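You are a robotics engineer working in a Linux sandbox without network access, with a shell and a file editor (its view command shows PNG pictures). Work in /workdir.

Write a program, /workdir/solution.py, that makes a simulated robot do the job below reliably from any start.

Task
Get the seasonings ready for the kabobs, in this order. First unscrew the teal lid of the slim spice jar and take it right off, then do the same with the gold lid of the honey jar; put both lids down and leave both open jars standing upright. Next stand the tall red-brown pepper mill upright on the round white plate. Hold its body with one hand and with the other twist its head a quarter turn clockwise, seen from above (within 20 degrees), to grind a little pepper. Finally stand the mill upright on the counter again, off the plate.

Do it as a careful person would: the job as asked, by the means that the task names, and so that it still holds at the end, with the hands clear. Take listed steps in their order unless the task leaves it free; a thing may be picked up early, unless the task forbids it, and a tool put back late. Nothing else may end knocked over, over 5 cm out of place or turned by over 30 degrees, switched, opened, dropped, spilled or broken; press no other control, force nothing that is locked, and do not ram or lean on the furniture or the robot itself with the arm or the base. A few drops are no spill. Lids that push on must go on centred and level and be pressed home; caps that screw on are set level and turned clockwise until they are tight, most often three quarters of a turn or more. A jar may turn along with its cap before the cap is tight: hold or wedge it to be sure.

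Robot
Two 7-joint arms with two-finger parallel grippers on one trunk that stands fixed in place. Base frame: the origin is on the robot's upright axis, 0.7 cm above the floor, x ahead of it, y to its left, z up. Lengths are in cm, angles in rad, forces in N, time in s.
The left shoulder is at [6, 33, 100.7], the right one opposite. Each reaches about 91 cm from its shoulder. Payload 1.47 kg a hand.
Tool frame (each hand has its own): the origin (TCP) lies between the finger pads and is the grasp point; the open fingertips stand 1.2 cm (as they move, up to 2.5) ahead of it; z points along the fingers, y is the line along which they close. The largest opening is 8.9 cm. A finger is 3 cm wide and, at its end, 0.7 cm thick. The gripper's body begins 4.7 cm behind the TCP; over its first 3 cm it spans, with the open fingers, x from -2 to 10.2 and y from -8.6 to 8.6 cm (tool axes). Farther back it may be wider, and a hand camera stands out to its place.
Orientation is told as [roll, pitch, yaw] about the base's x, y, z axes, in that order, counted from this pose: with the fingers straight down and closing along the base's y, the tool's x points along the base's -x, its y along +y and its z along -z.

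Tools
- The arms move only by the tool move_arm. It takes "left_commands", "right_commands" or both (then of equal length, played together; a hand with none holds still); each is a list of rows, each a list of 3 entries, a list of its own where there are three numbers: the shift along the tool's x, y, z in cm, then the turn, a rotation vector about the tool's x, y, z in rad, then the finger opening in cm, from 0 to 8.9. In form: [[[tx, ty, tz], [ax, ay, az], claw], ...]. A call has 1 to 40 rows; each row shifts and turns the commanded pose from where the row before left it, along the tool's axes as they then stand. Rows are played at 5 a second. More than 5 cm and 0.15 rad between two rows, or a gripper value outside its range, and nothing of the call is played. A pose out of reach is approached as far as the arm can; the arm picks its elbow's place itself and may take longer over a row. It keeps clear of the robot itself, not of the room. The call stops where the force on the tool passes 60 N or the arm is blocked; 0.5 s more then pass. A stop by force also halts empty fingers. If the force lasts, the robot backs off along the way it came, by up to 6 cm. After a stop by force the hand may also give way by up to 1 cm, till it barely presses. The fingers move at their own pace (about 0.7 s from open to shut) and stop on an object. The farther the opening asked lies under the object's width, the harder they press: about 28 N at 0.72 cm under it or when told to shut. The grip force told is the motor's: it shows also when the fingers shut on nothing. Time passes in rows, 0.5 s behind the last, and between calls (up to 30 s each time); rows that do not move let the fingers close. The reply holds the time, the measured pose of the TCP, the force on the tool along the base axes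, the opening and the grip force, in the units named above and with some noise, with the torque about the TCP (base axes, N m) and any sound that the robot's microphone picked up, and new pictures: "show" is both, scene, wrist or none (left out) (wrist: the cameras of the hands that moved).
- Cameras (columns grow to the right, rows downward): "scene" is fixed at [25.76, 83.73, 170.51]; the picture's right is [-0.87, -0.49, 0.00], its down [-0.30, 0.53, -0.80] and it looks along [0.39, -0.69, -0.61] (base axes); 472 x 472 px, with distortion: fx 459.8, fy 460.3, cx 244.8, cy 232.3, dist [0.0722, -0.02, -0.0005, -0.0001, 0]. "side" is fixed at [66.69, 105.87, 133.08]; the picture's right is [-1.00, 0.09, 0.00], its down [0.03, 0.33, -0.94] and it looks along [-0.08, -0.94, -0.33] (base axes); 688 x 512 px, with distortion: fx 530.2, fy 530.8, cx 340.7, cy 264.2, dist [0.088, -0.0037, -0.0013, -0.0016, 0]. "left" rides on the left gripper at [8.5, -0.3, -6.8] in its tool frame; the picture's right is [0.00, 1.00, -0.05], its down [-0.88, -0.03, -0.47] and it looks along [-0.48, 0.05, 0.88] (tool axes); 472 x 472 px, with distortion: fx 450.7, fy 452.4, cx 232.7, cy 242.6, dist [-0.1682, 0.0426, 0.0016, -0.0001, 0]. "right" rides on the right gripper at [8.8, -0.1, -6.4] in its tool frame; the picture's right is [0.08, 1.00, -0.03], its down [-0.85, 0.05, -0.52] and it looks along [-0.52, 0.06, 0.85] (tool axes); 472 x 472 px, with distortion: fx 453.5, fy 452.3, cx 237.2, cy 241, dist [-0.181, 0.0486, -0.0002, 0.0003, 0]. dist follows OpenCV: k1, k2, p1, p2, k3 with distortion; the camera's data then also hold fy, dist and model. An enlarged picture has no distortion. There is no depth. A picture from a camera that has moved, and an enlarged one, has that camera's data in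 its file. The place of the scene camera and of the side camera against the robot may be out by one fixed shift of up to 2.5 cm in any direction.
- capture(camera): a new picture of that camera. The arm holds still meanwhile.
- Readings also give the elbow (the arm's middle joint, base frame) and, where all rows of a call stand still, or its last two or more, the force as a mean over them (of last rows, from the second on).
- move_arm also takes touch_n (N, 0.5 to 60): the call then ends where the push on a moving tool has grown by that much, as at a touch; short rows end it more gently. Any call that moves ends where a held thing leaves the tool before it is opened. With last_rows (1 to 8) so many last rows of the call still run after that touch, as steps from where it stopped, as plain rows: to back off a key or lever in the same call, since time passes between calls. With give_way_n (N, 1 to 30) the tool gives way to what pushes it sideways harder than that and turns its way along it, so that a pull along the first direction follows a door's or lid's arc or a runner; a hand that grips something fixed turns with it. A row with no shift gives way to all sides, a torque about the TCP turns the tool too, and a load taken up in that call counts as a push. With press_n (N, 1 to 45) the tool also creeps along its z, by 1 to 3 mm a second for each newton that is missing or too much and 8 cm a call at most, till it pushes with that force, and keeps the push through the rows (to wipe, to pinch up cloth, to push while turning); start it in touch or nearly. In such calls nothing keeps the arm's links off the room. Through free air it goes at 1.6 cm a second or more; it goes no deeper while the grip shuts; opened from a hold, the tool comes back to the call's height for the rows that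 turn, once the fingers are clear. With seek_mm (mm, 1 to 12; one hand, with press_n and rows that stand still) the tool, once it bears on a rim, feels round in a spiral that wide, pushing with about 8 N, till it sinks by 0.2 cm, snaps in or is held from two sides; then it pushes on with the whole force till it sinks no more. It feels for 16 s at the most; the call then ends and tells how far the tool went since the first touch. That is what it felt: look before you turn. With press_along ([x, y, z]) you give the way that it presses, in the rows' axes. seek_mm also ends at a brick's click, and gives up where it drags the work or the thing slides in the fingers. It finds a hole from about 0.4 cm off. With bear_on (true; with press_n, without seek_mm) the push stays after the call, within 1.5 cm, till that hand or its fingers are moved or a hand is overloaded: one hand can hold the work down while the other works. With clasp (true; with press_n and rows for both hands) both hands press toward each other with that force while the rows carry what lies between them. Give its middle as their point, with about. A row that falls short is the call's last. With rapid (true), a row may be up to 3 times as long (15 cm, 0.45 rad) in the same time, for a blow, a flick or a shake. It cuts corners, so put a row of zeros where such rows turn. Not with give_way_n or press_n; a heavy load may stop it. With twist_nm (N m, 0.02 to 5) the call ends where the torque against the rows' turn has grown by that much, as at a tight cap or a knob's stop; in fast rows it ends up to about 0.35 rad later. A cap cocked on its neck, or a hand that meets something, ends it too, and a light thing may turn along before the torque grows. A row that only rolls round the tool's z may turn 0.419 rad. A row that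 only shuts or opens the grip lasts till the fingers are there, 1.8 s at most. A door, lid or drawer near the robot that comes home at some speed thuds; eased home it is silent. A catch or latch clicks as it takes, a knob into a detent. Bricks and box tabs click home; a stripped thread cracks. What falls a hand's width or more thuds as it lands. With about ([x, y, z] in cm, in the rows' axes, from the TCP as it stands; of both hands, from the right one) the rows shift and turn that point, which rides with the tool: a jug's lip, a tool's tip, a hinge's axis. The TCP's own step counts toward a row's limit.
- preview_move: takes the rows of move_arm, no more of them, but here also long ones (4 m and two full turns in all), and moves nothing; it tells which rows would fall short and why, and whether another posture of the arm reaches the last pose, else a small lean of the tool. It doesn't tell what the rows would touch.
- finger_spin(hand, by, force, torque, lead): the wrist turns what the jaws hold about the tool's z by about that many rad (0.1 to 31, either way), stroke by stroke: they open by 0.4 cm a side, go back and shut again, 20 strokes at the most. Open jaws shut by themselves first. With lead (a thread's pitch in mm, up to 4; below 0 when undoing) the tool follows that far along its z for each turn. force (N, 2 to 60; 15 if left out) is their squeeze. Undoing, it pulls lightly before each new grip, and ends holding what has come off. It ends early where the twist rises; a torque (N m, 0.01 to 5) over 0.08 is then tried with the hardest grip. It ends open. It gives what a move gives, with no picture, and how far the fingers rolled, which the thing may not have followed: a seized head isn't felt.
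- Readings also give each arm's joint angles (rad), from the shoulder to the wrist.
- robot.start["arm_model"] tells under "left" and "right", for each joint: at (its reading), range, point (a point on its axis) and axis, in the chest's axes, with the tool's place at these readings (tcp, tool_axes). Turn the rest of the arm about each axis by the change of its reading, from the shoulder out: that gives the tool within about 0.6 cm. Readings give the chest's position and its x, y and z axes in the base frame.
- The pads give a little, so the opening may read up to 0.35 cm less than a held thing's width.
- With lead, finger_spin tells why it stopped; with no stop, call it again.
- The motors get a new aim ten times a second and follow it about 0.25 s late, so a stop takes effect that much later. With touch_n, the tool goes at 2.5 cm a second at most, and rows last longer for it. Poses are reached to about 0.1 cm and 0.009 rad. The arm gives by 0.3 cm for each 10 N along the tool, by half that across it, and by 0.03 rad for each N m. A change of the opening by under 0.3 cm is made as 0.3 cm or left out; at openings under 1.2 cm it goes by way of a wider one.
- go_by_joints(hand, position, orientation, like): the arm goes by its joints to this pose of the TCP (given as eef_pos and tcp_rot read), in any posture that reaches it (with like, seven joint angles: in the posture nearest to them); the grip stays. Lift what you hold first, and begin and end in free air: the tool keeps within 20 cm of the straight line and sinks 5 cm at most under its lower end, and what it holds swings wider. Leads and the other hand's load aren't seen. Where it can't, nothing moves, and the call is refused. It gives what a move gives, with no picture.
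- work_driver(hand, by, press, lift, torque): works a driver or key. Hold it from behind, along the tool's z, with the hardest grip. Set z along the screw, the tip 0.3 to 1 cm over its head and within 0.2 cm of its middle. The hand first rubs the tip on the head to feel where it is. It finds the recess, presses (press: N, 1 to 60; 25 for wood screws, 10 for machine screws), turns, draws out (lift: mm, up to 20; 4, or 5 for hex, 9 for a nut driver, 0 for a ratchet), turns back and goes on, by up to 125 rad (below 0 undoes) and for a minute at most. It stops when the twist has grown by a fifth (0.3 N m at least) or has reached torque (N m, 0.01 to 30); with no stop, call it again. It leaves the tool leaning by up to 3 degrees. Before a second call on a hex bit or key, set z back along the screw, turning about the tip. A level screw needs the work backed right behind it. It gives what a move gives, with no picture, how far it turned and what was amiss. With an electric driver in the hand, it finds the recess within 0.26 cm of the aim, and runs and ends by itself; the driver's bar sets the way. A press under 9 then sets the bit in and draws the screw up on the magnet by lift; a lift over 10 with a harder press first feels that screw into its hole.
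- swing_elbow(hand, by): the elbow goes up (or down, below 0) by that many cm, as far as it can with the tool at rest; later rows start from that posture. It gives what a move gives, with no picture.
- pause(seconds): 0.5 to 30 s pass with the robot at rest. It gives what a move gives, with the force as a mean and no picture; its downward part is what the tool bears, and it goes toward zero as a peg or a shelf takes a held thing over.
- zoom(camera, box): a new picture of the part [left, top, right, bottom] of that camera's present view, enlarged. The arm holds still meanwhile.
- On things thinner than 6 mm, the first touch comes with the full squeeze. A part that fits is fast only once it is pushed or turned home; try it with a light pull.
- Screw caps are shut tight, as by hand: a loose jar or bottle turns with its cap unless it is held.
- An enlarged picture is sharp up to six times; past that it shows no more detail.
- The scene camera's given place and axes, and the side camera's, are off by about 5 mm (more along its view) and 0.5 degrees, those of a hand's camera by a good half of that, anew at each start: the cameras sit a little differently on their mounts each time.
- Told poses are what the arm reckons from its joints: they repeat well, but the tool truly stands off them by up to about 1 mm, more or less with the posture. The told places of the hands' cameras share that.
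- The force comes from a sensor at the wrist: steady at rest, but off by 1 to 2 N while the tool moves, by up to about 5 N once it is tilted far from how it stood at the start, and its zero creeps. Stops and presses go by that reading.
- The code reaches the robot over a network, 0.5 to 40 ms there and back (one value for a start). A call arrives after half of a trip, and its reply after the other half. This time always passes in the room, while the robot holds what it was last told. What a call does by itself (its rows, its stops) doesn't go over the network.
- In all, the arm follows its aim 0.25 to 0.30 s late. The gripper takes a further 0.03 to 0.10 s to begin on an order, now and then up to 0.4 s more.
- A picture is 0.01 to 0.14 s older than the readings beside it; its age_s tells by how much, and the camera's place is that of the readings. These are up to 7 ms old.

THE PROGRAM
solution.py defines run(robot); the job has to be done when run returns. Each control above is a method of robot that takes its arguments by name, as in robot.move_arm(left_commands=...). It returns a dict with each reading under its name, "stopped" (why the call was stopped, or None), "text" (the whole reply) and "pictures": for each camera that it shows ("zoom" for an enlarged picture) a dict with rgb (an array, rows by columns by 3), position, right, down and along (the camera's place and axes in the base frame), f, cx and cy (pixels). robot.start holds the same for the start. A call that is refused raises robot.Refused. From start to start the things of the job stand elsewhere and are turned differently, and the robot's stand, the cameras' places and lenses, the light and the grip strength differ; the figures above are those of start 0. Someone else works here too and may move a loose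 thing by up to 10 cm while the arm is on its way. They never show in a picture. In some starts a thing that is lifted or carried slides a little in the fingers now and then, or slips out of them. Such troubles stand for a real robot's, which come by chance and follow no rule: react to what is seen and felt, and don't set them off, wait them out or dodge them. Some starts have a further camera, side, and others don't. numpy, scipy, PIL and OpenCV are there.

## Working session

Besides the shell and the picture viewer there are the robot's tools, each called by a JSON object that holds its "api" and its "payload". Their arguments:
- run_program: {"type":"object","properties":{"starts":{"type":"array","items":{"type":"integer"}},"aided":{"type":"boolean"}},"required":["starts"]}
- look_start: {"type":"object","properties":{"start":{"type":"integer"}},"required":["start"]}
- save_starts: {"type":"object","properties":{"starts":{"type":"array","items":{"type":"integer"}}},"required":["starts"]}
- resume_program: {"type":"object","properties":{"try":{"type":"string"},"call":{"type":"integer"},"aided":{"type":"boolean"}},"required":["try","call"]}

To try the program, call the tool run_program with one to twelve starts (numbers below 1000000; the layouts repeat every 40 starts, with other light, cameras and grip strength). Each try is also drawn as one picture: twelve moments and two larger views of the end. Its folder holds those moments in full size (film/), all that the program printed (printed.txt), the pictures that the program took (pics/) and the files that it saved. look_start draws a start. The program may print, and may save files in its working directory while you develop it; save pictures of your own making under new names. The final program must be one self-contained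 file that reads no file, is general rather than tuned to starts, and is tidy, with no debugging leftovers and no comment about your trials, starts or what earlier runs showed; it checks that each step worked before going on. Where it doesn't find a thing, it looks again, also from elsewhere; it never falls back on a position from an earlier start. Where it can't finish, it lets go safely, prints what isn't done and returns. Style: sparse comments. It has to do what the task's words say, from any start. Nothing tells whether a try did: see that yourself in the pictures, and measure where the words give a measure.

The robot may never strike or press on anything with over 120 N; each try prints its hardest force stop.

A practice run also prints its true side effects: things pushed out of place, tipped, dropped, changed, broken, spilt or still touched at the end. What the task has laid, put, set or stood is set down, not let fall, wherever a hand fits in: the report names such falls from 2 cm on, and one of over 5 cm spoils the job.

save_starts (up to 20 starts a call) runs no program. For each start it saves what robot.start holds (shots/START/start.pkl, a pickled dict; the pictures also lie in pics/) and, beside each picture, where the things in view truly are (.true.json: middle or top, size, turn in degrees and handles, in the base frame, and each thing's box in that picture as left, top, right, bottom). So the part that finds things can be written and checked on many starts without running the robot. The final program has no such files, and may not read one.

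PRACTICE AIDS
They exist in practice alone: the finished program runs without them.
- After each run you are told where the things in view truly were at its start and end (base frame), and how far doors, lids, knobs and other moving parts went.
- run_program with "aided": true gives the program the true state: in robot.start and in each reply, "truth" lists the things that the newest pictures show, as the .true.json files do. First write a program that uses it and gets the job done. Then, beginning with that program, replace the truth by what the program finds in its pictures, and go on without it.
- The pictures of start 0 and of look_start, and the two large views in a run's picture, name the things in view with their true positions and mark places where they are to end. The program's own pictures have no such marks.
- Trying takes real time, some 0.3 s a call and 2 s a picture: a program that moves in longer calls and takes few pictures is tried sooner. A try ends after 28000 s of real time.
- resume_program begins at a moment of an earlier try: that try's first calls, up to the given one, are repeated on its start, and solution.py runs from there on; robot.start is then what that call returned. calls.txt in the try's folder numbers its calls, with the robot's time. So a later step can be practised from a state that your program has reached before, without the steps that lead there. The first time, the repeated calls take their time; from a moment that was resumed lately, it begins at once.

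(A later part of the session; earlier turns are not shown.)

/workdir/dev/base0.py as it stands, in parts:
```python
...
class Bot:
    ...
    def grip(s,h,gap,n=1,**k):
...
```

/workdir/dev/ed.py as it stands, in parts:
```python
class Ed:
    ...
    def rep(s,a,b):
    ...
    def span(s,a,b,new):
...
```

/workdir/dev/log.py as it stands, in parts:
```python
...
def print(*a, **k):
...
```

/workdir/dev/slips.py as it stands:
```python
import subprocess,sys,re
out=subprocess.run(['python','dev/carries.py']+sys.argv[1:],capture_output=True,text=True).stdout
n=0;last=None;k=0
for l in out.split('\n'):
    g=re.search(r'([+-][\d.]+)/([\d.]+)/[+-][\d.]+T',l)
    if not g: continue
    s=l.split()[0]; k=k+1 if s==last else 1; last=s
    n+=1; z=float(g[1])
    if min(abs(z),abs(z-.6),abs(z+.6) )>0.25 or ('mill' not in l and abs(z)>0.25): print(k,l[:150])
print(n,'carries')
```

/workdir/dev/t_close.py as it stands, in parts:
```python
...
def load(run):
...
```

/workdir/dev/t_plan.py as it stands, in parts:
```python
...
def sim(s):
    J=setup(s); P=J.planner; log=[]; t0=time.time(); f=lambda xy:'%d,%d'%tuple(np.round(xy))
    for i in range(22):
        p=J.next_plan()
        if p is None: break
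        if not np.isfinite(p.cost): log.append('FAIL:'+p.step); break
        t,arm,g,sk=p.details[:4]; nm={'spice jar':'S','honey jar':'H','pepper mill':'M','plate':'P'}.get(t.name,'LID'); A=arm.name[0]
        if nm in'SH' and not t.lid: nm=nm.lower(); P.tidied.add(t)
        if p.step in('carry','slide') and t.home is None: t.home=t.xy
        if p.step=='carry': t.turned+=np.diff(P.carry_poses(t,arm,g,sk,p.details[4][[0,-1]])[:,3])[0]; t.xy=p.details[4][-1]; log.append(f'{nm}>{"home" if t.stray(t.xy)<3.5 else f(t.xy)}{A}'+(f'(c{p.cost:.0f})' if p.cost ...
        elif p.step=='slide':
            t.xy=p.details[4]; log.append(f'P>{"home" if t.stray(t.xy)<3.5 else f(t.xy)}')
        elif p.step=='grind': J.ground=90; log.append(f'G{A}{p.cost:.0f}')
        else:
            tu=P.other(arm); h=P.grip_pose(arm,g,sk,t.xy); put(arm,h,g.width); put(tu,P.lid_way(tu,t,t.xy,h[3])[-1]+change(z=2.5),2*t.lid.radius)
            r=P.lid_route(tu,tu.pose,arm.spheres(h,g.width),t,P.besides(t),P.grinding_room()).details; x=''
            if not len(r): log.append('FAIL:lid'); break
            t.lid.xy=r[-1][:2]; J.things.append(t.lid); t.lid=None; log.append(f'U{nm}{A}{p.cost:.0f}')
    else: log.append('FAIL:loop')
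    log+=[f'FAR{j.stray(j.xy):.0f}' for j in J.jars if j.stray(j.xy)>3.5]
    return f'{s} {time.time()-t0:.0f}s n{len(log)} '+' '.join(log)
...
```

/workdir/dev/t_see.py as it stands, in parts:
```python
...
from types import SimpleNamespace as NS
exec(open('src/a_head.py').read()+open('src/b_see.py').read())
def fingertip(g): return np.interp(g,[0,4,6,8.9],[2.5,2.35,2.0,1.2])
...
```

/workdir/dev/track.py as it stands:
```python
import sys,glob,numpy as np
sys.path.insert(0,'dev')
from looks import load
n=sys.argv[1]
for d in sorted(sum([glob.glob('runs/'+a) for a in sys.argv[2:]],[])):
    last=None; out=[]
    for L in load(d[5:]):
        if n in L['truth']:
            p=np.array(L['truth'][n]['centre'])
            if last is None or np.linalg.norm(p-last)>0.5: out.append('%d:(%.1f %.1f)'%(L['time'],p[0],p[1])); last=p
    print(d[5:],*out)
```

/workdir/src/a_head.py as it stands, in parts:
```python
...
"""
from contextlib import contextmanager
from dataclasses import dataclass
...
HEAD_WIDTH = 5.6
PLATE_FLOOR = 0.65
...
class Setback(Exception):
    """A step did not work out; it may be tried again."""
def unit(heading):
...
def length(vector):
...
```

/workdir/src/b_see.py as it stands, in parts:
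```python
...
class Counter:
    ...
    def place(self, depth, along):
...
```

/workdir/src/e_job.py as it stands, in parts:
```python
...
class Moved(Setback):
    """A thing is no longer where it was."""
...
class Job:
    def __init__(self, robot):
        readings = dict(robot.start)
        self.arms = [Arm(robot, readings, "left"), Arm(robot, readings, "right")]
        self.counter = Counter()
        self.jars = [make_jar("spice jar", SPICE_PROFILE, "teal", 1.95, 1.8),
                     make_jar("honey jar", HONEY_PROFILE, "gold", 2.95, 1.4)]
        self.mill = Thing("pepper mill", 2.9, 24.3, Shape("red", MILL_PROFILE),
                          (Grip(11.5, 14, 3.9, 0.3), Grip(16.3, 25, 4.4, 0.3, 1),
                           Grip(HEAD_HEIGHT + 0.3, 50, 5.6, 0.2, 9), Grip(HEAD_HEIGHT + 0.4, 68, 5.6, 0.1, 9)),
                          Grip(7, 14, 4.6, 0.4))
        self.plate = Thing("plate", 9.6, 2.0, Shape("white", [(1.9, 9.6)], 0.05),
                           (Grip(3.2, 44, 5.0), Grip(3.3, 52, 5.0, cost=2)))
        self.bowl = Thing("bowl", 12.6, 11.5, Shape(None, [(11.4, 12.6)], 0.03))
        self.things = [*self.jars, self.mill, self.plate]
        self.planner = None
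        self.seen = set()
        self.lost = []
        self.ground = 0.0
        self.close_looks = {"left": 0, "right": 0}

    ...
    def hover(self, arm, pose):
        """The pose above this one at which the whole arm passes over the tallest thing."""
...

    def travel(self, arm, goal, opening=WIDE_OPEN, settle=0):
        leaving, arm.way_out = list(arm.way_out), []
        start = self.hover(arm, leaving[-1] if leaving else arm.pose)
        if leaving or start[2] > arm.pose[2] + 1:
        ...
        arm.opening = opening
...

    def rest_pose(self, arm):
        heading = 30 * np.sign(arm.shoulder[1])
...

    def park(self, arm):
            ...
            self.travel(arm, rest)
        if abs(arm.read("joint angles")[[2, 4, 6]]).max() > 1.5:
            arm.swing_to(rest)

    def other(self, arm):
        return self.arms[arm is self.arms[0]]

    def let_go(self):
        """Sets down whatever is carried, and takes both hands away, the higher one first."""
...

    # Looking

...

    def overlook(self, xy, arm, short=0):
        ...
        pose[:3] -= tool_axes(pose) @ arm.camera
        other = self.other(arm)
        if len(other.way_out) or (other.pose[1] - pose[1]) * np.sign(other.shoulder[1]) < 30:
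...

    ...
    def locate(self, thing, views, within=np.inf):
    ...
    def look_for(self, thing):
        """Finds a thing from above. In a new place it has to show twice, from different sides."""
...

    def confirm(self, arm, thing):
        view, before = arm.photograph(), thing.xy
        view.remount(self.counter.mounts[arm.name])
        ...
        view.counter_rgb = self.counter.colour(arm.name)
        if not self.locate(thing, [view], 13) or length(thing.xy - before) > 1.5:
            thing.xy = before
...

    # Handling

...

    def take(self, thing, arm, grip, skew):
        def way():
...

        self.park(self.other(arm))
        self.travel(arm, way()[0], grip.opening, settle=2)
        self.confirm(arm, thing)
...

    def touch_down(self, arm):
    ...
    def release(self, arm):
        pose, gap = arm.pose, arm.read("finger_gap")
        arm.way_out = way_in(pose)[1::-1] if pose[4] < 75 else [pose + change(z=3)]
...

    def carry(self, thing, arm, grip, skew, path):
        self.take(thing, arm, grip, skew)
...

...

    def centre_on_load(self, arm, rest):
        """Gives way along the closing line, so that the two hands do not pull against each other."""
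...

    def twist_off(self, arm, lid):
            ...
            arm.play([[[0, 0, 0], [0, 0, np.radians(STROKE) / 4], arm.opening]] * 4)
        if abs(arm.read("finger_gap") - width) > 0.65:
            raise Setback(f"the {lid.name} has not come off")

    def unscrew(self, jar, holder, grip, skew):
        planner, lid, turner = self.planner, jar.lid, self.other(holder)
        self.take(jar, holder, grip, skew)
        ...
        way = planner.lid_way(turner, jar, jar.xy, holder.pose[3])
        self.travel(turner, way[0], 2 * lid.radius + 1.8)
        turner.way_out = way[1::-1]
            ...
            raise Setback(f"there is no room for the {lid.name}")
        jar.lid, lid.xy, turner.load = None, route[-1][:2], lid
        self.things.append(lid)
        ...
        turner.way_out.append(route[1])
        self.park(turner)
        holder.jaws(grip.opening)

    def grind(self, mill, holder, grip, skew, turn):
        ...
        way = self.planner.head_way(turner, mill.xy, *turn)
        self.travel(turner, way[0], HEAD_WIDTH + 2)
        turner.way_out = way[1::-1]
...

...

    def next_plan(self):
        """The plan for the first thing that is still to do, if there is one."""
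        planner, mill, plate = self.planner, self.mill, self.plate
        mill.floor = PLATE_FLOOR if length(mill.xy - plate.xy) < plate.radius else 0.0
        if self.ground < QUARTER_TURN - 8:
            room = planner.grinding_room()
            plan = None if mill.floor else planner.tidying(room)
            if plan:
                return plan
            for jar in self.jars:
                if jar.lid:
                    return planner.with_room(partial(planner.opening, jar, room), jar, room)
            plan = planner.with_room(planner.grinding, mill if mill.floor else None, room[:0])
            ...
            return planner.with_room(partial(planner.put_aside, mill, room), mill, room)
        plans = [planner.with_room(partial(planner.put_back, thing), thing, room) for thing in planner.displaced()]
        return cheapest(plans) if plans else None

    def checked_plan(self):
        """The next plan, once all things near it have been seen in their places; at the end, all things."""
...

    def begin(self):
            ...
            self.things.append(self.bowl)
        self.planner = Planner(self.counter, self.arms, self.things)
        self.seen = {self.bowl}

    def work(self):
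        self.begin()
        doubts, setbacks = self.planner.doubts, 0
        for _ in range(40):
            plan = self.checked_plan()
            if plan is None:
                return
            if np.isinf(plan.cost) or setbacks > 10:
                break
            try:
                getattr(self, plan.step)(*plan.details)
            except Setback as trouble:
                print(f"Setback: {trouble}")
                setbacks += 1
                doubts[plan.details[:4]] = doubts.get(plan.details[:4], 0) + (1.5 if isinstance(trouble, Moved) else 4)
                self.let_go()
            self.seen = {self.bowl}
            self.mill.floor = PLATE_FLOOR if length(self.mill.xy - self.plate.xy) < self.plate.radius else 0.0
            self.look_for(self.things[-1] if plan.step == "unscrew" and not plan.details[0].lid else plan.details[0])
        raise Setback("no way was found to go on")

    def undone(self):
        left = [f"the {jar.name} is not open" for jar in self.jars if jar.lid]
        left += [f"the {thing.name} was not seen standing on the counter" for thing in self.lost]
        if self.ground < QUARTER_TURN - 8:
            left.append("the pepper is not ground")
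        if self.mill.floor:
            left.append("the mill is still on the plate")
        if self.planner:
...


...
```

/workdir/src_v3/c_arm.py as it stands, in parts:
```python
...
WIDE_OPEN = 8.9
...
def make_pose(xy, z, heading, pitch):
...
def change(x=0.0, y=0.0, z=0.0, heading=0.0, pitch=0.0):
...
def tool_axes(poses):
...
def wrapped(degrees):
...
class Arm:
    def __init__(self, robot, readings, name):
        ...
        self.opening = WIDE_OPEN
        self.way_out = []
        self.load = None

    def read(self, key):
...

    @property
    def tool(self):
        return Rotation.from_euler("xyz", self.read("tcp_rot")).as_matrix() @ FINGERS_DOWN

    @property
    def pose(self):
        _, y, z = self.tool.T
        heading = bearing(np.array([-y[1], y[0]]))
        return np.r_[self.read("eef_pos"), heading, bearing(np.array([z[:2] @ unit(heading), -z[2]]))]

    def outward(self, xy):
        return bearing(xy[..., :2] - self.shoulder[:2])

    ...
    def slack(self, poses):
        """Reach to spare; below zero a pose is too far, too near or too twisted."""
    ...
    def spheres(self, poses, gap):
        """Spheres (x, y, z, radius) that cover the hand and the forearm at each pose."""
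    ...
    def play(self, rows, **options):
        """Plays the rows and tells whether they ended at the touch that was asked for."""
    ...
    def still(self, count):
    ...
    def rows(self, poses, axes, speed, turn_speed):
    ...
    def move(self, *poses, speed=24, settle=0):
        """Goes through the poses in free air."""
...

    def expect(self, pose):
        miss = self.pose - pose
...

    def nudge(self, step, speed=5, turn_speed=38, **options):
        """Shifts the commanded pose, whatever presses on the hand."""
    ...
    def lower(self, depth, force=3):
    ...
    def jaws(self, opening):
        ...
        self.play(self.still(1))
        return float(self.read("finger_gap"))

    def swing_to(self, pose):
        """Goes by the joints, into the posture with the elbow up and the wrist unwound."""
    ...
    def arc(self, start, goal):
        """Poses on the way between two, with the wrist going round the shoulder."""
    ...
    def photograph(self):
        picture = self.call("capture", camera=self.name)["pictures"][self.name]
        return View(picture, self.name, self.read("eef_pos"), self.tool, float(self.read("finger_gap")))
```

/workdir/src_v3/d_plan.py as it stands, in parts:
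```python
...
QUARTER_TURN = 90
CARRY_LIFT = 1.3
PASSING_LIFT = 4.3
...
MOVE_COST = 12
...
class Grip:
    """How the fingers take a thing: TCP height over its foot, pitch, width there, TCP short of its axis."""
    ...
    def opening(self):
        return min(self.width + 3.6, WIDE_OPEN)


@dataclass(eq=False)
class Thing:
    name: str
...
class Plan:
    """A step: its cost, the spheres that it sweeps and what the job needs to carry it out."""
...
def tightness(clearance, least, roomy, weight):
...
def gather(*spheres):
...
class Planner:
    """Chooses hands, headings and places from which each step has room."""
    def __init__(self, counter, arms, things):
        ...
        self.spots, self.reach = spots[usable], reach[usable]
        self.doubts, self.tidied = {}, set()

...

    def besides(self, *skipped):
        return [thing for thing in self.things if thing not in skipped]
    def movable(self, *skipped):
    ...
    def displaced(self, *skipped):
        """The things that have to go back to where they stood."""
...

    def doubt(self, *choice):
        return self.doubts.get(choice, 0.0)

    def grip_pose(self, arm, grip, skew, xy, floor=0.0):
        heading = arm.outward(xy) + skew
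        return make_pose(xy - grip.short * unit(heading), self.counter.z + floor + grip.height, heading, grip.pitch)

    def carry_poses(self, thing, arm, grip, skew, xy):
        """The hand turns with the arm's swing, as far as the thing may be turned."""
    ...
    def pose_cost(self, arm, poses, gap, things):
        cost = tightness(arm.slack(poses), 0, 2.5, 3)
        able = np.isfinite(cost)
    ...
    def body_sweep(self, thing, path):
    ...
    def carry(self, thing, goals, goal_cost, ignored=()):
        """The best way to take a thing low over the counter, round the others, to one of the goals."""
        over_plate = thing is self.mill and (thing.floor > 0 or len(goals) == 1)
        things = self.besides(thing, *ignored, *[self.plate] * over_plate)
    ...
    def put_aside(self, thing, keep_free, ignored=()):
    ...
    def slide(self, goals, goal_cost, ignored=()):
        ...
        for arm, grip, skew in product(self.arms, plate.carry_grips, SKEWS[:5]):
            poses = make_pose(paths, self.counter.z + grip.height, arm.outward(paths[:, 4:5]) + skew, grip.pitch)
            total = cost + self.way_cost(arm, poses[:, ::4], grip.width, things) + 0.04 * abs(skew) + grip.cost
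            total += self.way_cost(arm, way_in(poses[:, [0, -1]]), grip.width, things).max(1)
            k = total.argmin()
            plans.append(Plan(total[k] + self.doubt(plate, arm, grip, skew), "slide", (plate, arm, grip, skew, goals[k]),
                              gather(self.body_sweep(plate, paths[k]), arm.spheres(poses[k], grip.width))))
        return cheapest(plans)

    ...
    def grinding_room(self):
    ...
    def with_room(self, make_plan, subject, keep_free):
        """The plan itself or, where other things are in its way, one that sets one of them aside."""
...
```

```bash
cd /workdir && export OMP_NUM_THREADS=1 OPENBLAS_NUM_THREADS=1 && PYTHONPATH=dev python - <<'EOF'
from ed import Ed
with Ed('src/c_arm.py') as e:
    e.rep('''        self.way_out = []
        self.load = None
''','''        self.way_out = []
        self.load = self.partner = None
''')
    e.rep('''    def outward(self, xy):''','''    @property
    def gap(self):
        return float(self.read("finger_gap"))

    @property
    def wound_up(self):
        return abs(self.read("joint angles")[[2, 4, 6]]).max() > 1.5

    def outward(self, xy):''')
    e.span('    def expect(self','    def nudge','''    def is_at(self, pose, within=0.7):
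        miss = self.pose - pose
        return length(miss[:3]) < within and length(wrapped(miss[3:])) < 4 * within

    def expect(self, pose, within=0.7):
        if not self.is_at(pose, within):
            raise Setback(f"the {self.name} hand fell short of its aim")

''')
    e.rep('return float(self.read("finger_gap"))\n\n    def swing_to','return self.gap\n\n    def swing_to')
    e.rep('self.tool, float(self.read("finger_gap")))','self.tool, self.gap)')
with Ed('src/d_plan.py') as e:
    e.span('    def other(self, arm)','    def besides','')
    e.rep('self.other(holder)','holder.partner')
    e.rep('''            poses = make_pose(paths, self.counter.z + grip.height, arm.outward(paths[:, 4:5]) + skew, grip.pitch)
''','''            poses = grip.pose(paths, self.counter.z, arm.outward(paths[:, 4:5]) + skew)
''')
    e.span('        heading = arm.outward(xy) + skew\n        return make_pose(xy - grip.short','    def carry_poses','''        return grip.pose(xy, self.counter.z + floor, arm.outward(xy) + skew)

''')
    e.rep('''        return min(self.width + 3.6, WIDE_OPEN)
''','''        return min(self.width + 3.6, WIDE_OPEN)

    def pose(self, xy, foot, heading):
        return make_pose(xy - self.short * unit(heading), foot + self.height, heading, self.pitch)
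''')
    e.rep('''            plans.append(Plan(total[k] + self.doubt(plate, arm, grip, skew), "slide", (plate, arm, grip, skew, goals[k]),
                              gather(self.body_sweep(plate, paths[k]), arm.spheres(poses[k], grip.width))))
''','''            choice = plate, arm, grip, skew
            sweep = gather(self.body_sweep(plate, paths[k]), arm.spheres(poses[k], grip.width))
            plans.append(Plan(total[k] + self.doubt(*choice), "slide", (*choice, goals[k]), sweep))
''')
    e.rep('cost = tightness(arm.slack(poses), 0, 2.5, 3)','cost = tightness(arm.slack(poses), 0, 3, 4)')
with Ed('src/e_job.py') as e:
    e.span('    def other(self, arm)','    def let_go','')
    e.rep('self.other(arm)','arm.partner'); e.rep('self.other(holder)','holder.partner')
    e.rep('''        self.arms = [Arm(robot, readings, "left"), Arm(robot, readings, "right")]
''','''        self.arms = left, right = Arm(robot, readings, "left"), Arm(robot, readings, "right")
        left.partner, right.partner = right, left
''')
    e.rep('(Grip(3.2, 44, 5.0), Grip(3.3, 52, 5.0, cost=2))','(Grip(3.3, 60, 5.0, -2.3), Grip(3.3, 48, 5.0, -0.8, 2))')
    e.rep('''        self.lost = []
''','''        self.lost, self.fallen = [], []
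''')
    e.span('    def travel(self','    def rest_pose','''    def rise(self, arm):
        """Takes the hand out by the way it came, and up."""
        for _ in range(6):
            top = self.hover(arm, arm.way_out[-1] if len(arm.way_out) else arm.pose)
            if not len(arm.way_out) and top[2] < arm.pose[2] + 1.5:
                return
            arm.move(*arm.way_out, top, speed=20)
            arm.way_out = [pose for pose in arm.way_out if pose[2] > arm.pose[2] + 4 or pose[4] < 40
                           and pose[2] > arm.pose[2] + 0.3]
        raise Setback(f"the {arm.name} hand does not come up")

    def travel(self, arm, goal, opening=WIDE_OPEN, settle=0):
        self.rise(arm)
        arm.opening = opening
        arm.move(*arm.arc(arm.pose, self.hover(arm, goal)), goal, settle=settle)

    def approach(self, arm, goal, opening):
        if arm.wound_up:
            self.park(arm)
        self.travel(arm, goal, opening, settle=2)
        arm.expect(goal, within=2)

''')
    e.rep('if abs(arm.read("joint angles")[[2, 4, 6]]).max() > 1.5:','if arm.wound_up:')
    e.span('    def let_go(self','    # Looking','''    def back_off(self, arm):
        """Sets down what the hand carries, lets go and takes the hand away."""
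        try:
            if arm.load and arm.gap > 1:
                self.touch_down(arm)
        except Setback as trouble:
            print(f"While setting down: {trouble}")
        try:
            if arm.load:
                self.release(arm)
            elif arm.opening == 0 and arm.gap > 1:
                arm.jaws(arm.gap + 2.5)
            self.park(arm)
        except Setback as trouble:
            print(f"While backing off: {trouble}")

    def let_go(self):
        for arm in sorted(self.arms, key=lambda arm: -arm.pose[2]):
            self.back_off(arm)

''')
    e.span('    def confirm(self','        view, before','''    def sees(self, arm, thing):
        """Whether the hand, from where it is, sees the thing in its place."""
''')
    e.span('        if not self.locate(thing, [view], 13)','    # Handling','''        if self.locate(thing, [view], 13) and length(thing.xy - before) < 1.5:
            return True
        thing.xy = before
        return False

    def confirm(self, arm, thing):
        if not self.sees(arm, thing):
            raise Moved(f"the {thing.name} is not where it was")

''')
    e.rep('self.travel(arm, way()[0], grip.opening, settle=2)','self.approach(arm, way()[0], grip.opening)')
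    e.rep('pose, gap = arm.pose, arm.read("finger_gap")','pose, gap = arm.pose, arm.gap')
    e.span('    def carry(self','    def centre_on_load','''    def retrace(self, arm, poses):
        arm.move(*poses[length(poses[:, :2] - arm.pose[:2]).argmin()::-1], speed=12)

    def haul(self, arm, poses):
        """Lifts the load, takes it through the poses and lowers it until it touches."""
        arm.move(poses[0], speed=5)
        arm.move(*poses[1:], speed=14.5)
        if arm.gap < 1:
            raise Setback(f"the {arm.load.name} slipped out of the fingers")
        if not arm.is_at(poses[-1]):
            self.retrace(arm, poses)
            raise Setback(f"the {arm.load.name} did not get to its place")
        self.touch_down(arm)

    def carry(self, thing, arm, grip, skew, path):
        self.take(thing, arm, grip, skew)
        path, heading = np.vstack([thing.xy, path[1:]]), arm.pose[3]
        poses = self.planner.carry_poses(thing, arm, grip, skew, path)
        crossing = np.any([other.gap(thing, path) < 2.5 for other in self.planner.besides(thing) if other.flat], 0)
        lift = PASSING_LIFT if crossing.any() else CARRY_LIFT
        # A touch before passing over something tells how low the load hangs by then.
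        stop = crossing.argmax() - 1
        legs = [poses[:stop + 1], poses[stop:]] if stop > 4 else [poses]
        arm.load, thing.home = thing, path[0] if thing.home is None else thing.home
        for leg in legs:
            ground = arm.pose[2] - thing.floor
            leg[:, 2] = ground + lift
            self.haul(arm, leg)
        if length(path[-1] - self.plate.xy) < 3 and abs(arm.pose[2] - ground - PLATE_FLOOR) > 0.45:
            self.retrace(arm, legs[-1])
            raise Moved(f"the {thing.name} did not come down on the plate's floor")
        thing.turned += arm.pose[3] - heading
        self.release(arm)
        thing.xy = path[-1]
        if not thing.lid:
            self.planner.tidied.add(thing)

    def slide(self, plate, arm, grip, skew, goal):
        def press():
            return grip.pose(plate.xy, self.counter.z, heading)

        heading = arm.outward((plate.xy + goal) / 2) + skew
        self.park(arm.partner)
        self.approach(arm, press() + change(z=9), grip.width)
        self.confirm(arm, plate)
        arm.move(press() + change(z=1.5), speed=12)
        if not arm.lower(3) or abs(arm.pose[2] - press()[2]) > 0.8:
            raise Moved("the plate's floor was not felt")
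        pose, start = arm.pose, plate.xy
        self.confirm(arm, plate)
        plate.home = start if plate.home is None else plate.home
        drag = arm.rows([pose + change(*(goal - start))], tool_axes(pose), 5, 38)
        try:
            arm.play(arm.still(4) + drag, press_n=15, press_along=(-tool_axes(pose)[2]).tolist())
        finally:
            plate.xy = start + (arm.pose - pose)[:2]
        arm.opening += 0.6
        arm.nudge(change(z=3), speed=10)
        arm.way_out = [arm.pose]
        if length(plate.xy - goal) > 2:
            raise Setback("the plate did not get to its place")

''')
    e.rep('if abs(arm.read("finger_gap") - width) > 0.65:','if abs(arm.gap - width) > 0.65:')
    e.rep('self.travel(turner, way[0], 2 * lid.radius + 1.8)','self.approach(turner, way[0], 2 * lid.radius + 1.8)')
    e.rep('self.travel(turner, way[0], HEAD_WIDTH + 2)','self.approach(turner, way[0], HEAD_WIDTH + 2)')
    e.rep('''    def unscrew(self''','''    def lay_down(self, arm, route):
        arm.move(*route, speed=14)
        if arm.gap < 1:
            raise Setback(f"the {arm.load.name} slipped out of the fingers")
        for _ in range(3):
            if arm.pose[2] > route[-1][2] - 1:
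                self.touch_down(arm)
        self.release(arm)
        arm.way_out.append(route[1])

    def unscrew(self''')
    e.span('        jar.lid, lid.xy, turner.load = None','        self.park(turner)','''        turner.load = lid
        try:
            self.lay_down(turner, route)
        except Setback as trouble:
            print(f"Setback: {trouble}")
            self.back_off(turner)
            if length(lid.xy - jar.xy) < 7 and self.sees(holder, jar):
                raise Setback(f"the {lid.name} is on the jar again") from trouble
            self.fallen.append(lid)
        jar.lid = None
        self.things.append(lid)
''')
    e.rep('''        mill.floor = PLATE_FLOOR if length(mill.xy - plate.xy) < plate.radius else 0.0
        if self.ground < QUARTER_TURN - 8:
            room = planner.grinding_room()
''','''        if self.ground < QUARTER_TURN - 8:
            room = planner.grinding_room()
            for lid in planner.movable(mill, *self.jars):
                if lid.floor or lid in self.fallen and lid not in planner.tidied:
                    plan = planner.put_aside(lid, room)
                    if plan.cost < 3 * MOVE_COST or lid.floor:
                        return plan
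''')
    e.rep('''            self.mill.floor = PLATE_FLOOR if length(self.mill.xy - self.plate.xy) < self.plate.radius else 0.0
''','''            self.note_floors()
''')
    e.rep('''    def next_plan(self):
        """The plan for the first thing that is still to do, if there is one."""
''','''    def note_floors(self):
        for thing in self.planner.movable():
            thing.floor = PLATE_FLOOR if length(thing.xy - self.plate.xy) < self.plate.radius else 0.0

    def next_plan(self):
        """The plan for the first thing that is still to do, if there is one."""
        self.note_floors()
''')
with Ed('src/d_plan.py') as e:
    e.rep('over_plate = thing is self.mill and (thing.floor > 0 or len(goals) == 1)','over_plate = thing.floor > 0 or thing is self.mill and len(goals) == 1')
with Ed('dev/t_plan.py') as e:
    e.rep('P.other(arm)','arm.partner')
EOF
grep -n 'finger_gap\|other(' src/*.py; timeout 560 python dev/t_plan.py "range(40,130)" > /tmp/plans.txt 2>&1; grep -c . /tmp/plans.txt; grep "FAIL\|FAR\|Error\|n1[4-9]\|n2" /tmp/plans.txt | cut -c1-330
```

```text
src/c_arm.py:59:        return float(self.read("finger_gap"))
90
105 17s n24 S>62,2l USr4 M>65,-41r(c45) H>62,-14l UHl1 P>65,26 s>homel M>65,26r Gr1 M>69,-3l s>77,75l(c58) s>homel s>79,75l(c54) s>homel s>79,75l(c54) s>homel s>79,75l(c54) s>homel s>79,75l(c54) s>homel s>79,75l(c54) s>homel FAIL:loop FAR42
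```

```bash
cd /workdir && export OMP_NUM_THREADS=1 OPENBLAS_NUM_THREADS=1 && PYTHONPATH=dev python - <<'EOF'
from ed import Ed
with Ed('src/e_job.py') as e:
    e.span('        for _ in range(6):\n            top = self.hover','        raise Setback(f"the {arm.name} hand does not come up")','''        for _ in range(6):
            arm.way_out = [pose for pose in arm.way_out if pose[2] > arm.pose[2] + 0.3]
            top = self.hover(arm, [arm.pose, *arm.way_out][-1])
            if not arm.way_out and top[2] < arm.pose[2] + 1.5:
                return
            arm.move(*arm.way_out, top, speed=20)
''')
    e.span('        plans = [planner.with_room(partial(planner.put_back','    def checked_plan','''        plans = {thing: planner.with_room(partial(planner.put_back, thing), thing, room)
                 for thing in planner.displaced()}
        if np.isinf(plans.get(self.returning, Plan()).cost):
            self.returning = min(plans, key=lambda thing: plans[thing].cost, default=None)
        return plans.get(self.returning)

''')
    e.rep('        self.planner = None\n','        self.planner = self.returning = None\n')
    e.span('    def work(self','    def undone','''    def work(self):
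        self.begin()
        doubts, setbacks, handled = self.planner.doubts, 0, None
        for _ in range(45):
            plan = Plan()
            try:
                self.seen = {self.bowl}
                self.note_floors()
                if handled in self.things:
                    self.look_for(handled)
                plan = self.checked_plan()
                if plan is None:
                    return
                if np.isinf(plan.cost):
                    break
                handled, lid = plan.details[0], plan.details[0].lid
                getattr(self, plan.step)(*plan.details)
                handled = lid if plan.step == "unscrew" else handled
            except Setback as trouble:
                print(f"Setback: {trouble}")
                setbacks += 1
                doubts[plan.details[:4]] += 1.5 if isinstance(trouble, Moved) else 4
                self.let_go()
                if setbacks > 12:
                    break
        raise Setback("no way was found to go on")

''')
    e.rep('''        self.planner = Planner(self.counter, self.arms, self.things)
        self.seen = {self.bowl}
''','''        self.planner = Planner(self.counter, self.arms, self.things)
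''')
with Ed('src/d_plan.py') as e:
    e.rep('self.doubts, self.tidied = {}, set()','self.doubts, self.tidied = defaultdict(float), set()')
    e.span('    def doubt(self','    def grip_pose','')
    e.rep('self.doubt(*choice)','self.doubts[choice]')
    import re
    e.t=re.sub(r'self\.doubt\(([^()]*)\)',r'self.doubts[\1]',e.t)
with Ed('src/a_head.py') as e:
    e.rep('from contextlib','from collections import defaultdict\nfrom contextlib')
EOF
python dev/t_plan.py "[105,23]"; sed -i 's/^             '"' '"'.join(l for l in r\[.text.\].split(.\\n.) if .sound. in l.lower() or .heard. in l.lower()))/             " ".join(l[:160] for l in r["text"].split("\\n") if "sound" in l.lower() or "heard" in l.lower() or "out of reach" in l))/' dev/log.py; grep -n "out of reach" dev/log.py; dev/build.sh dev/keep.py
```

```text
105 18s n14 S>62,2l USr4 M>65,-41r(c45) H>62,-14l UHl1 P>65,26 s>homel M>65,26r Gr1 M>69,-3l s>77,75l(c58) P>home s>homel h>homel
23 20s n15 M>68,-37r(c43) S>63,-15l USl0 s>homel H>homel UHr2 P>63,27 LID>75,-23r(c62) LID>73,-7r(c63) h>68,-51r(c56) M>63,27r Gr1 M>62,57l P>home h>homer
32:             " ".join(l[:160] for l in r["text"].split("\n") if "sound" in l.lower() or "heard" in l.lower() or "out of reach" in l))
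1594 solution.py
```

{"api": "run_program", "payload": {"starts": [88,100,101,104,106,107,109,110,111,112], "aided": true}}

```text
start 88: the program ran to its end; ended at 486 s after 274 calls; force stops 0; side effects: none; picture: runs/020_start88/film.png
truly, at the start (base frame, cm): spice jar middle [71.8, 9.7, 97.2], turned -170.0 degrees; honey jar middle [68.0, -7.5, 97.0], turned 169.0 degrees; pepper mill middle [59.3, -15.4, 102.0], turned -137.0 degrees; side plate middle [64.2, 41.8, 93.2], turned -81.0 degrees; head of the pepper mill middle [59.3, -15.4, 113.3], turned to -0.0 degrees (shut 0.0, open 360.0); long counter top [87.9, -3.7, 92.2], turned -2.0 degrees
truly, at the end (base frame, cm): spice jar middle [71.9, 9.8, 97.2], turned -178.0 degrees; honey jar middle [68.0, -7.6, 97.0], turned 171.0 degrees; pepper mill middle [71.0, 58.0, 102.0], turned -74.0 degrees; side plate middle [64.6, 41.8, 93.2], turned -79.0 degrees; head of the pepper mill middle [71.0, 58.0, 113.3], turned to 89.6 degrees (shut 0.0, open 360.0); long counter top [87.9, -3.7, 92.2], turned -2.0 degrees
truly, parts that move: head of the pepper mill turns from 0 (shut) to 360 (open) degrees: -0 at the start, -0 to 89.6 on the way, 89.6 at the end; kitchen scale tare button slides from 0 (shut) to 2 (open) mm: -0 at the start, -0 to -0 on the way, -0 at the end; baking drawer slides from 0 (shut) to 360 (open) mm: 0 at the start, 0 to 0 on the way, 0 at the end; cutlery drawer slides from 0 (shut) to 360 (open) mm: 0 at the start, 0 to 0 on the way, 0 at the end; foil drawer slides from 0 (shut) to 360 (open) mm: 65.5 at the start, 65.5 to 65.5 on the way, 65.5 at the end; pantry drawer slides from 0 (shut) to 360 (open) mm: 0 at the start, 0 to 0 on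 the way, 0 at the end
486 Done.

start 100: the program ran to its end; ended at 496 s after 282 calls; force stops 0; side effects: none; picture: runs/020_start100/film.png
truly, at the start (base frame, cm): spice jar middle [58.7, 7.1, 95.9], turned 93.0 degrees; honey jar middle [67.6, -3.6, 95.7], turned -113.0 degrees; pepper mill middle [66.0, -35.0, 100.7], turned -122.0 degrees; side plate middle [68.7, 42.4, 91.9], turned -105.0 degrees; head of the pepper mill middle [66.0, -35.0, 112.0], turned to -0.0 degrees (shut 0.0, open 360.0); long counter top [88.3, -1.9, 90.9], turned -2.0 degrees; lid middle [58.7, 7.1, 100.3], turned 93.0 degrees; lid middle [67.6, -3.6, 100.1], turned -113.0 degrees
truly, at the end (base frame, cm): spice jar middle [58.7, 7.1, 95.9], turned 93.0 degrees; honey jar middle [67.9, -3.6, 95.7], turned -88.0 degrees; pepper mill middle [71.5, 60.3, 100.7], turned -46.0 degrees; side plate middle [68.9, 42.2, 91.9], turned -105.0 degrees; head of the pepper mill middle [71.5, 60.3, 112.0], turned to 90.3 degrees (shut 0.0, open 360.0); long counter top [88.3, -1.9, 90.9], turned -2.0 degrees
truly, parts that move: head of the pepper mill turns from 0 (shut) to 360 (open) degrees: -0 at the start, -0 to 90.3 on the way, 90.3 at the end; kitchen scale tare button slides from 0 (shut) to 2 (open) mm: -0 at the start, -0 to -0 on the way, -0 at the end; baking drawer slides from 0 (shut) to 360 (open) mm: 0 at the start, 0 to 0 on the way, 0 at the end; pantry drawer slides from 0 (shut) to 360 (open) mm: 0 at the start, 0 to 0 on the way, 0 at the end; cutlery drawer slides from 0 (shut) to 360 (open) mm: 0 at the start, 0 to 0 on the way, 0 at the end; foil drawer slides from 0 (shut) to 360 (open) mm: 0 at the start, 0 to 0 on the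 way, 0 at the end
496 Done.

start 101: the program ran to its end; ended at 450 s after 252 calls; force stops 0; side effects: none; picture: runs/020_start101/film.png
truly, at the start (base frame, cm): spice jar middle [73.1, 19.2, 96.1], turned 113.0 degrees; honey jar middle [62.8, 1.5, 95.9], turned -24.0 degrees; pepper mill middle [58.9, -26.1, 100.9], turned 177.0 degrees; side plate middle [57.5, 53.1, 92.0], turned -85.0 degrees; head of the pepper mill middle [58.9, -26.1, 112.2], turned to -0.0 degrees (shut 0.0, open 360.0); long counter top [87.7, -0.7, 91.1], turned 3.0 degrees; lid middle [62.8, 1.5, 100.3], turned -24.0 degrees
truly, at the end (base frame, cm): spice jar middle [72.9, 19.4, 96.1], turned 123.0 degrees; honey jar middle [61.6, 3.7, 95.9], turned -21.0 degrees; pepper mill middle [69.8, 68.2, 100.9], turned -107.0 degrees; side plate middle [57.7, 52.2, 92.0], turned -85.0 degrees; head of the pepper mill middle [69.8, 68.2, 112.2], turned to 89.3 degrees (shut 0.0, open 360.0); long counter top [87.7, -0.7, 91.1], turned 3.0 degrees
truly, parts that move: head of the pepper mill turns from 0 (shut) to 360 (open) degrees: -0 at the start, -0 to 89.3 on the way, 89.3 at the end; kitchen scale tare button slides from 0 (shut) to 2 (open) mm: -0 at the start, -0 to -0 on the way, -0 at the end; baking drawer slides from 0 (shut) to 360 (open) mm: 0 at the start, 0 to 0 on the way, 0 at the end; cutlery drawer slides from 0 (shut) to 360 (open) mm: 0 at the start, 0 to 0 on the way, 0 at the end; pantry drawer slides from 0 (shut) to 360 (open) mm: 0 at the start, 0 to 0 on the way, 0 at the end; foil drawer slides from 0 (shut) to 360 (open) mm: 0 at the start, 0 to 0 on the way, 0 at the end
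450 Done.

start 104: the program ran to its end; ended at 437 s after 248 calls; force stops 0; side effects: none; picture: runs/020_start104/film.png
truly, at the start (base frame, cm): spice jar middle [55.7, 21.0, 95.8], turned -170.0 degrees; honey jar middle [64.2, 10.0, 95.6], turned -93.0 degrees; pepper mill middle [70.0, -24.2, 100.7], turned -33.0 degrees; side plate middle [57.0, 41.9, 91.8], turned -98.0 degrees; head of the pepper mill middle [70.0, -24.2, 112.0], turned to -0.0 degrees (shut 0.0, open 360.0); long counter top [85.8, 5.1, 90.9], turned 6.0 degrees; lid middle [55.7, 21.0, 100.3], turned -170.0 degrees; lid middle [64.2, 10.0, 100.1], turned -93.0 degrees
truly, at the end (base frame, cm): spice jar middle [55.8, 21.0, 95.8], turned -168.0 degrees; honey jar middle [64.2, 10.0, 95.6], turned -94.0 degrees; pepper mill middle [55.0, 58.3, 100.7], turned 36.0 degrees; side plate middle [57.2, 42.8, 91.8], turned -95.0 degrees; head of the pepper mill middle [55.0, 58.3, 112.0], turned to 87.4 degrees (shut 0.0, open 360.0); long counter top [85.8, 5.1, 90.9], turned 6.0 degrees
truly, parts that move: head of the pepper mill turns from 0 (shut) to 360 (open) degrees: -0 at the start, -0 to 87.4 on the way, 87.4 at the end; kitchen scale tare button slides from 0 (shut) to 2 (open) mm: -0 at the start, -0 to -0 on the way, -0 at the end; baking drawer slides from 0 (shut) to 360 (open) mm: 0 at the start, 0 to 0 on the way, 0 at the end; cutlery drawer slides from 0 (shut) to 360 (open) mm: 0 at the start, 0 to 0 on the way, 0 at the end; pantry drawer slides from 0 (shut) to 360 (open) mm: 0 at the start, 0 to 0 on the way, 0 at the end; foil drawer slides from 0 (shut) to 360 (open) mm: 42.7 at the start, 42.7 to 42.7 on the way, 42.7 at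 the end
437 Done.

start 106: the program ran to its end; ended at 424 s after 236 calls; force stops 0; side effects: none; picture: runs/020_start106/film.png
truly, at the start (base frame, cm): spice jar middle [66.8, 12.3, 96.8], turned 63.0 degrees; honey jar middle [62.9, -10.2, 96.6], turned 12.0 degrees; pepper mill middle [67.3, -39.0, 101.6], turned 81.0 degrees; side plate middle [67.0, 43.7, 92.8], turned 12.0 degrees; head of the pepper mill middle [67.3, -39.0, 112.9], turned to -0.0 degrees (shut 0.0, open 360.0); long counter top [87.1, -6.5, 91.8], turned -2.0 degrees; lid middle [62.9, -10.2, 101.0], turned 12.0 degrees; lid middle [66.8, 12.3, 101.2], turned 63.0 degrees
truly, at the end (base frame, cm): spice jar middle [66.9, 12.2, 96.8], turned 62.0 degrees; honey jar middle [62.9, -10.2, 96.6], turned 11.0 degrees; pepper mill middle [74.3, 59.7, 101.6], turned 157.0 degrees; side plate middle [67.2, 42.8, 92.8], turned 10.0 degrees; head of the pepper mill middle [74.3, 59.7, 112.9], turned to 88.9 degrees (shut 0.0, open 360.0); long counter top [87.1, -6.5, 91.8], turned -2.0 degrees
truly, parts that move: head of the pepper mill turns from 0 (shut) to 360 (open) degrees: -0 at the start, -0 to 88.9 on the way, 88.9 at the end; kitchen scale tare button slides from 0 (shut) to 2 (open) mm: -0 at the start, -0 to -0 on the way, -0 at the end; cutlery drawer slides from 0 (shut) to 360 (open) mm: 33 at the start, 33 to 33 on the way, 33 at the end; baking drawer slides from 0 (shut) to 360 (open) mm: 0 at the start, 0 to 0 on the way, 0 at the end; pantry drawer slides from 0 (shut) to 360 (open) mm: 0 at the start, 0 to 0 on the way, 0 at the end; foil drawer slides from 0 (shut) to 360 (open) mm: 30.7 at the start, 30.7 to 30.7 on the way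, 30.7 at the end
424 Done.

start 107: the program ran to its end; ended at 436 s after 245 calls; force stops 0; side effects: none; picture: runs/020_start107/film.png
truly, at the start (base frame, cm): spice jar middle [58.7, 8.3, 96.3], turned 101.0 degrees; honey jar middle [64.5, -6.7, 96.1], turned -98.0 degrees; pepper mill middle [56.7, -28.4, 101.1], turned 159.0 degrees; side plate middle [65.3, 31.2, 92.2], turned -126.0 degrees; head of the pepper mill middle [56.7, -28.4, 112.4], turned to -0.0 degrees (shut 0.0, open 360.0); long counter top [86.5, -5.6, 91.3], turned 0.0 degrees; lid middle [58.7, 8.3, 100.7], turned 101.0 degrees
truly, at the end (base frame, cm): spice jar middle [59.0, 8.2, 96.3], turned 99.0 degrees; honey jar middle [64.6, -6.7, 96.1], turned -98.0 degrees; pepper mill middle [62.3, 49.1, 101.1], turned -138.0 degrees; side plate middle [65.6, 31.3, 92.2], turned -124.0 degrees; head of the pepper mill middle [62.3, 49.1, 112.4], turned to 90.3 degrees (shut 0.0, open 360.0); long counter top [86.5, -5.6, 91.3], turned 0.0 degrees
truly, parts that move: head of the pepper mill turns from 0 (shut) to 360 (open) degrees: -0 at the start, -0 to 90.3 on the way, 90.3 at the end; kitchen scale tare button slides from 0 (shut) to 2 (open) mm: -0 at the start, -0 to -0 on the way, -0 at the end; baking drawer slides from 0 (shut) to 360 (open) mm: 0 at the start, 0 to 0 on the way, 0 at the end; cutlery drawer slides from 0 (shut) to 360 (open) mm: 0 at the start, 0 to 0 on the way, 0 at the end; foil drawer slides from 0 (shut) to 360 (open) mm: 70.8 at the start, 70.8 to 70.8 on the way, 70.8 at the end; pantry drawer slides from 0 (shut) to 360 (open) mm: 0 at the start, 0 to 0 on the way, 0 at the end
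436 Done.

start 109: the program ran to its end; ended at 460 s after 261 calls; force stops 0; side effects: none; picture: runs/020_start109/film.png
truly, at the start (base frame, cm): spice jar middle [56.3, 24.6, 95.8], turned 46.0 degrees; honey jar middle [57.2, 8.6, 95.6], turned -19.0 degrees; pepper mill middle [62.6, -22.5, 100.6], turned 12.0 degrees; side plate middle [63.2, 44.0, 91.8], turned 163.0 degrees; head of the pepper mill middle [62.6, -22.5, 111.9], turned to -0.0 degrees (shut 0.0, open 360.0); long counter top [86.7, 5.2, 90.8], turned 5.0 degrees; lid middle [56.3, 24.6, 100.3], turned 46.0 degrees; lid middle [57.2, 8.6, 100.1], turned -19.0 degrees
truly, at the end (base frame, cm): spice jar middle [56.4, 24.3, 95.8], turned 51.0 degrees; honey jar middle [57.4, 8.9, 95.6], turned -16.0 degrees; pepper mill middle [61.0, 61.6, 100.6], turned 82.0 degrees; side plate middle [63.3, 43.8, 91.8], turned 162.0 degrees; head of the pepper mill middle [61.0, 61.6, 111.9], turned to 89.6 degrees (shut 0.0, open 360.0); long counter top [86.7, 5.2, 90.8], turned 5.0 degrees
truly, parts that move: head of the pepper mill turns from 0 (shut) to 360 (open) degrees: -0 at the start, -0 to 89.6 on the way, 89.6 at the end; kitchen scale tare button slides from 0 (shut) to 2 (open) mm: -0 at the start, -0 to -0 on the way, -0 at the end; cutlery drawer slides from 0 (shut) to 360 (open) mm: 59.5 at the start, 59.5 to 59.5 on the way, 59.5 at the end; baking drawer slides from 0 (shut) to 360 (open) mm: 0 at the start, 0 to 0 on the way, 0 at the end; pantry drawer slides from 0 (shut) to 360 (open) mm: 0 at the start, 0 to 0 on the way, 0 at the end; foil drawer slides from 0 (shut) to 360 (open) mm: 51.4 at the start, 51.4 to 51.4 on the way, 51.4 at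 the end
460 Done.

start 110: the program ran to its end; ended at 447 s after 249 calls; force stops 0; side effects: none; picture: runs/020_start110/film.png
truly, at the start (base frame, cm): spice jar middle [70.1, 10.4, 96.7], turned -116.0 degrees; honey jar middle [67.6, 0.8, 96.5], turned 120.0 degrees; pepper mill middle [70.1, -19.8, 101.5], turned 122.0 degrees; side plate middle [62.5, 33.8, 92.7], turned -81.0 degrees; head of the pepper mill middle [70.1, -19.8, 112.8], turned to -0.0 degrees (shut 0.0, open 360.0); long counter top [84.8, -6.4, 91.7], turned -1.0 degrees
truly, at the end (base frame, cm): spice jar middle [70.3, 10.1, 96.7], turned -125.0 degrees; honey jar middle [67.9, 0.6, 96.5], turned 117.0 degrees; pepper mill middle [68.8, 54.7, 101.5], turned 169.0 degrees; side plate middle [62.5, 33.8, 92.7], turned -82.0 degrees; head of the pepper mill middle [68.8, 54.7, 112.8], turned to 90.1 degrees (shut 0.0, open 360.0); long counter top [84.8, -6.4, 91.7], turned -1.0 degrees
truly, parts that move: head of the pepper mill turns from 0 (shut) to 360 (open) degrees: -0 at the start, -0 to 90.1 on the way, 90.1 at the end; kitchen scale tare button slides from 0 (shut) to 2 (open) mm: -0 at the start, -0 to -0 on the way, -0 at the end; baking drawer slides from 0 (shut) to 360 (open) mm: 0 at the start, 0 to 0 on the way, 0 at the end; cutlery drawer slides from 0 (shut) to 360 (open) mm: 32.9 at the start, 32.9 to 32.9 on the way, 32.9 at the end; pantry drawer slides from 0 (shut) to 360 (open) mm: 0 at the start, 0 to 0 on the way, 0 at the end
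447 Done.

start 111: the program ran to its end; ended at 494 s after 266 calls; force stops 0; side effects: none; picture: runs/020_start111/film.png
truly, at the start (base frame, cm): spice jar middle [74.0, 15.5, 97.0], turned -78.0 degrees; honey jar middle [66.2, -5.8, 96.8], turned 30.0 degrees; pepper mill middle [68.4, -34.5, 101.8], turned -67.0 degrees; side plate middle [67.3, 36.0, 92.9], turned -171.0 degrees; head of the pepper mill middle [68.4, -34.5, 113.1], turned to -0.0 degrees (shut 0.0, open 360.0); long counter top [88.2, -3.3, 92.0], turned -2.0 degrees; lid middle [66.2, -5.8, 101.2], turned 30.0 degrees; lid middle [74.0, 15.5, 101.4], turned -78.0 degrees
truly, at the end (base frame, cm): spice jar middle [74.0, 15.5, 97.0], turned -71.0 degrees; honey jar middle [66.4, -5.8, 96.8], turned 31.0 degrees; pepper mill middle [66.9, 52.3, 101.8], turned -3.0 degrees; side plate middle [64.6, 31.1, 92.9], turned -172.0 degrees; head of the pepper mill middle [66.9, 52.3, 113.1], turned to 89.2 degrees (shut 0.0, open 360.0); long counter top [88.2, -3.3, 92.0], turned -2.0 degrees
truly, parts that move: head of the pepper mill turns from 0 (shut) to 360 (open) degrees: -0 at the start, -0 to 89.2 on the way, 89.2 at the end; kitchen scale tare button slides from 0 (shut) to 2 (open) mm: -0 at the start, -0 to -0 on the way, -0 at the end; baking drawer slides from 0 (shut) to 360 (open) mm: 0 at the start, 0 to 0 on the way, 0 at the end; cutlery drawer slides from 0 (shut) to 360 (open) mm: 0 at the start, 0 to 0 on the way, 0 at the end; pantry drawer slides from 0 (shut) to 360 (open) mm: 0 at the start, 0 to 0 on the way, 0 at the end
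348 Setback: the plate's floor was not felt
494 Done.

start 112: the program ran to its end; ended at 430 s after 235 calls; force stops 0; side effects: none; picture: runs/020_start112/film.png
truly, at the start (base frame, cm): spice jar middle [59.9, 4.6, 96.5], turned -46.0 degrees; honey jar middle [66.9, -11.4, 96.3], turned -105.0 degrees; pepper mill middle [64.0, -31.8, 101.4], turned -18.0 degrees; side plate middle [62.9, 51.6, 92.5], turned 117.0 degrees; head of the pepper mill middle [64.0, -31.8, 112.6], turned to -0.0 degrees (shut 0.0, open 360.0); long counter top [88.0, -4.4, 91.5], turned -2.0 degrees
truly, at the end (base frame, cm): spice jar middle [59.9, 4.6, 96.5], turned -46.0 degrees; honey jar middle [65.8, -13.0, 96.3], turned -107.0 degrees; pepper mill middle [75.2, 62.7, 101.4], turned 58.0 degrees; side plate middle [63.3, 51.4, 92.5], turned 113.0 degrees; head of the pepper mill middle [75.2, 62.7, 112.6], turned to 89.9 degrees (shut 0.0, open 360.0); long counter top [88.0, -4.4, 91.5], turned -2.0 degrees
truly, parts that move: head of the pepper mill turns from 0 (shut) to 360 (open) degrees: -0 at the start, -0 to 89.9 on the way, 89.9 at the end; kitchen scale tare button slides from 0 (shut) to 2 (open) mm: -0 at the start, -0 to -0 on the way, -0 at the end; baking drawer slides from 0 (shut) to 360 (open) mm: 0 at the start, 0 to 0 on the way, 0 at the end; cutlery drawer slides from 0 (shut) to 360 (open) mm: 0 at the start, 0 to 0 on the way, 0 at the end; foil drawer slides from 0 (shut) to 360 (open) mm: 0 at the start, 0 to 0 on the way, 0 at the end; pantry drawer slides from 0 (shut) to 360 (open) mm: 0 at the start, 0 to 0 on the way, 0 at the end
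388 Setback: the plate is not where it was
430 Done.
```

```bash
cd /workdir && export OMP_NUM_THREADS=1 OPENBLAS_NUM_THREADS=1 && python dev/sum.py '020_*' | cut -c1-300; python dev/slips.py '020_*'; python dev/track.py 'side plate' 020_start111 020_start112 020_start107; grep -h "out of reach" runs/020_*/log.txt | sed 's/gap.*q (/q (/; s/out of reach, approached as far as the arm can//' | cut -c1-210 | head -20
```

```text
020_start100 uSr12@41 cHr25@133 uHl12@156 cHr25@236 sPl60@261 cHr25@284 cMr25@319 gMr14@368 cMl14@399 sPl60@432 cHr25@455 [496 Done.]
020_start101 cSl68@41 uSl12@87 cHl25@158 uHr12@176 cSl68@250 sPl60@281 cMl25@305 gMr14@346 cMl14@387 sPl60@417 [449 Done.]
020_start104 cSr25@42 uSl12@87 uHr12@161 sPl60@239 cMr25@271 gMr14@312 cMl25@355 sPl60@383 cSr25@404 [436 Done.]
020_start106 cSl25@44 uSr12@89 uHl12@163 cSl25@242 sPl60@264 cMr25@284 gMr14@327 cMl14@358 sPl60@389 [424 Done.]
020_start107 cSl25@43 uSr12@84 uHl12@162 cSl25@245 sPl60@271 cMr25@289 gMr14@331 cMl14@375 sPl60@407 [436 Done.]
020_start109 cSl68@42 uSl12@88 cHr25@157 uHr12@182 cHr25@252 sPl60@275 cMr25@299 gMr14@339 cMl14@369 sPl60@398 cSl68@420 [459 Done.]
020_start110 cSl25@43 uSr12@85 cSl25@162 cHr25@190 uHl12@219 cHr25@298 cMr14@326 gMr14@366 cMl14@411 [446 Done.]
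020_start111 cSl25@44 uSl12@99 cHl25@182 uHl12@202 cHl25@275 cSl25@302 sPl60@329 [348 Setback: the plate's floor was not felt] cMr14@357 gMr14@404 cMl14@450 [494 Done.]
020_start112 uSr12@45 cHr25@139 uHl12@164 sPl60@242 cMr25@268 gMr14@310 cMl14@342 sPl60@375 [387 Setback: the plate is not where it was] sPl60@398 [430 Done.]
020_start88 cSl25@43 uSr12@90 cSr25@168 cHl25@191 uHl12@223 cHl25@298 sPl60@324 cMl14@345 gMr14@385 cMl14@422 sPl60@452 [486 Done.]
1 start111 spice jar left h4.6 p25 | +0.0/4.14/+0.0 +1.3/4.14/-2.2 +1.2/4.11/-2.2 +0.6/4.11/-0.4T +0.6/7.07/-0.3 +25.3/7.07/-0.3 +32.0/8.88/-0.6
50 carries
020_start107 43:(65.3 31.2) 289:(62.2 27.9) 429:(65.6 31.3)
020_start111 44:(67.3 36.0) 355:(64.4 31.0)
020_start112 45:(62.9 51.6) 268:(65.9 26.1) 387:(68.7 31.0) 396:(68.7 31.1) 421:(63.3 51.4)
 328.3 #189 r move 9  (59.31 -25.47 127.00 7.52 46.51) q (-2.7 -0.7 1.5 0.5 -1.8 -1.6 2.8)  right hand : row 6 (row 6: joint 6 at its end (1 is at the shoulder); short by 2.1 cm and 0.035 rad)
```

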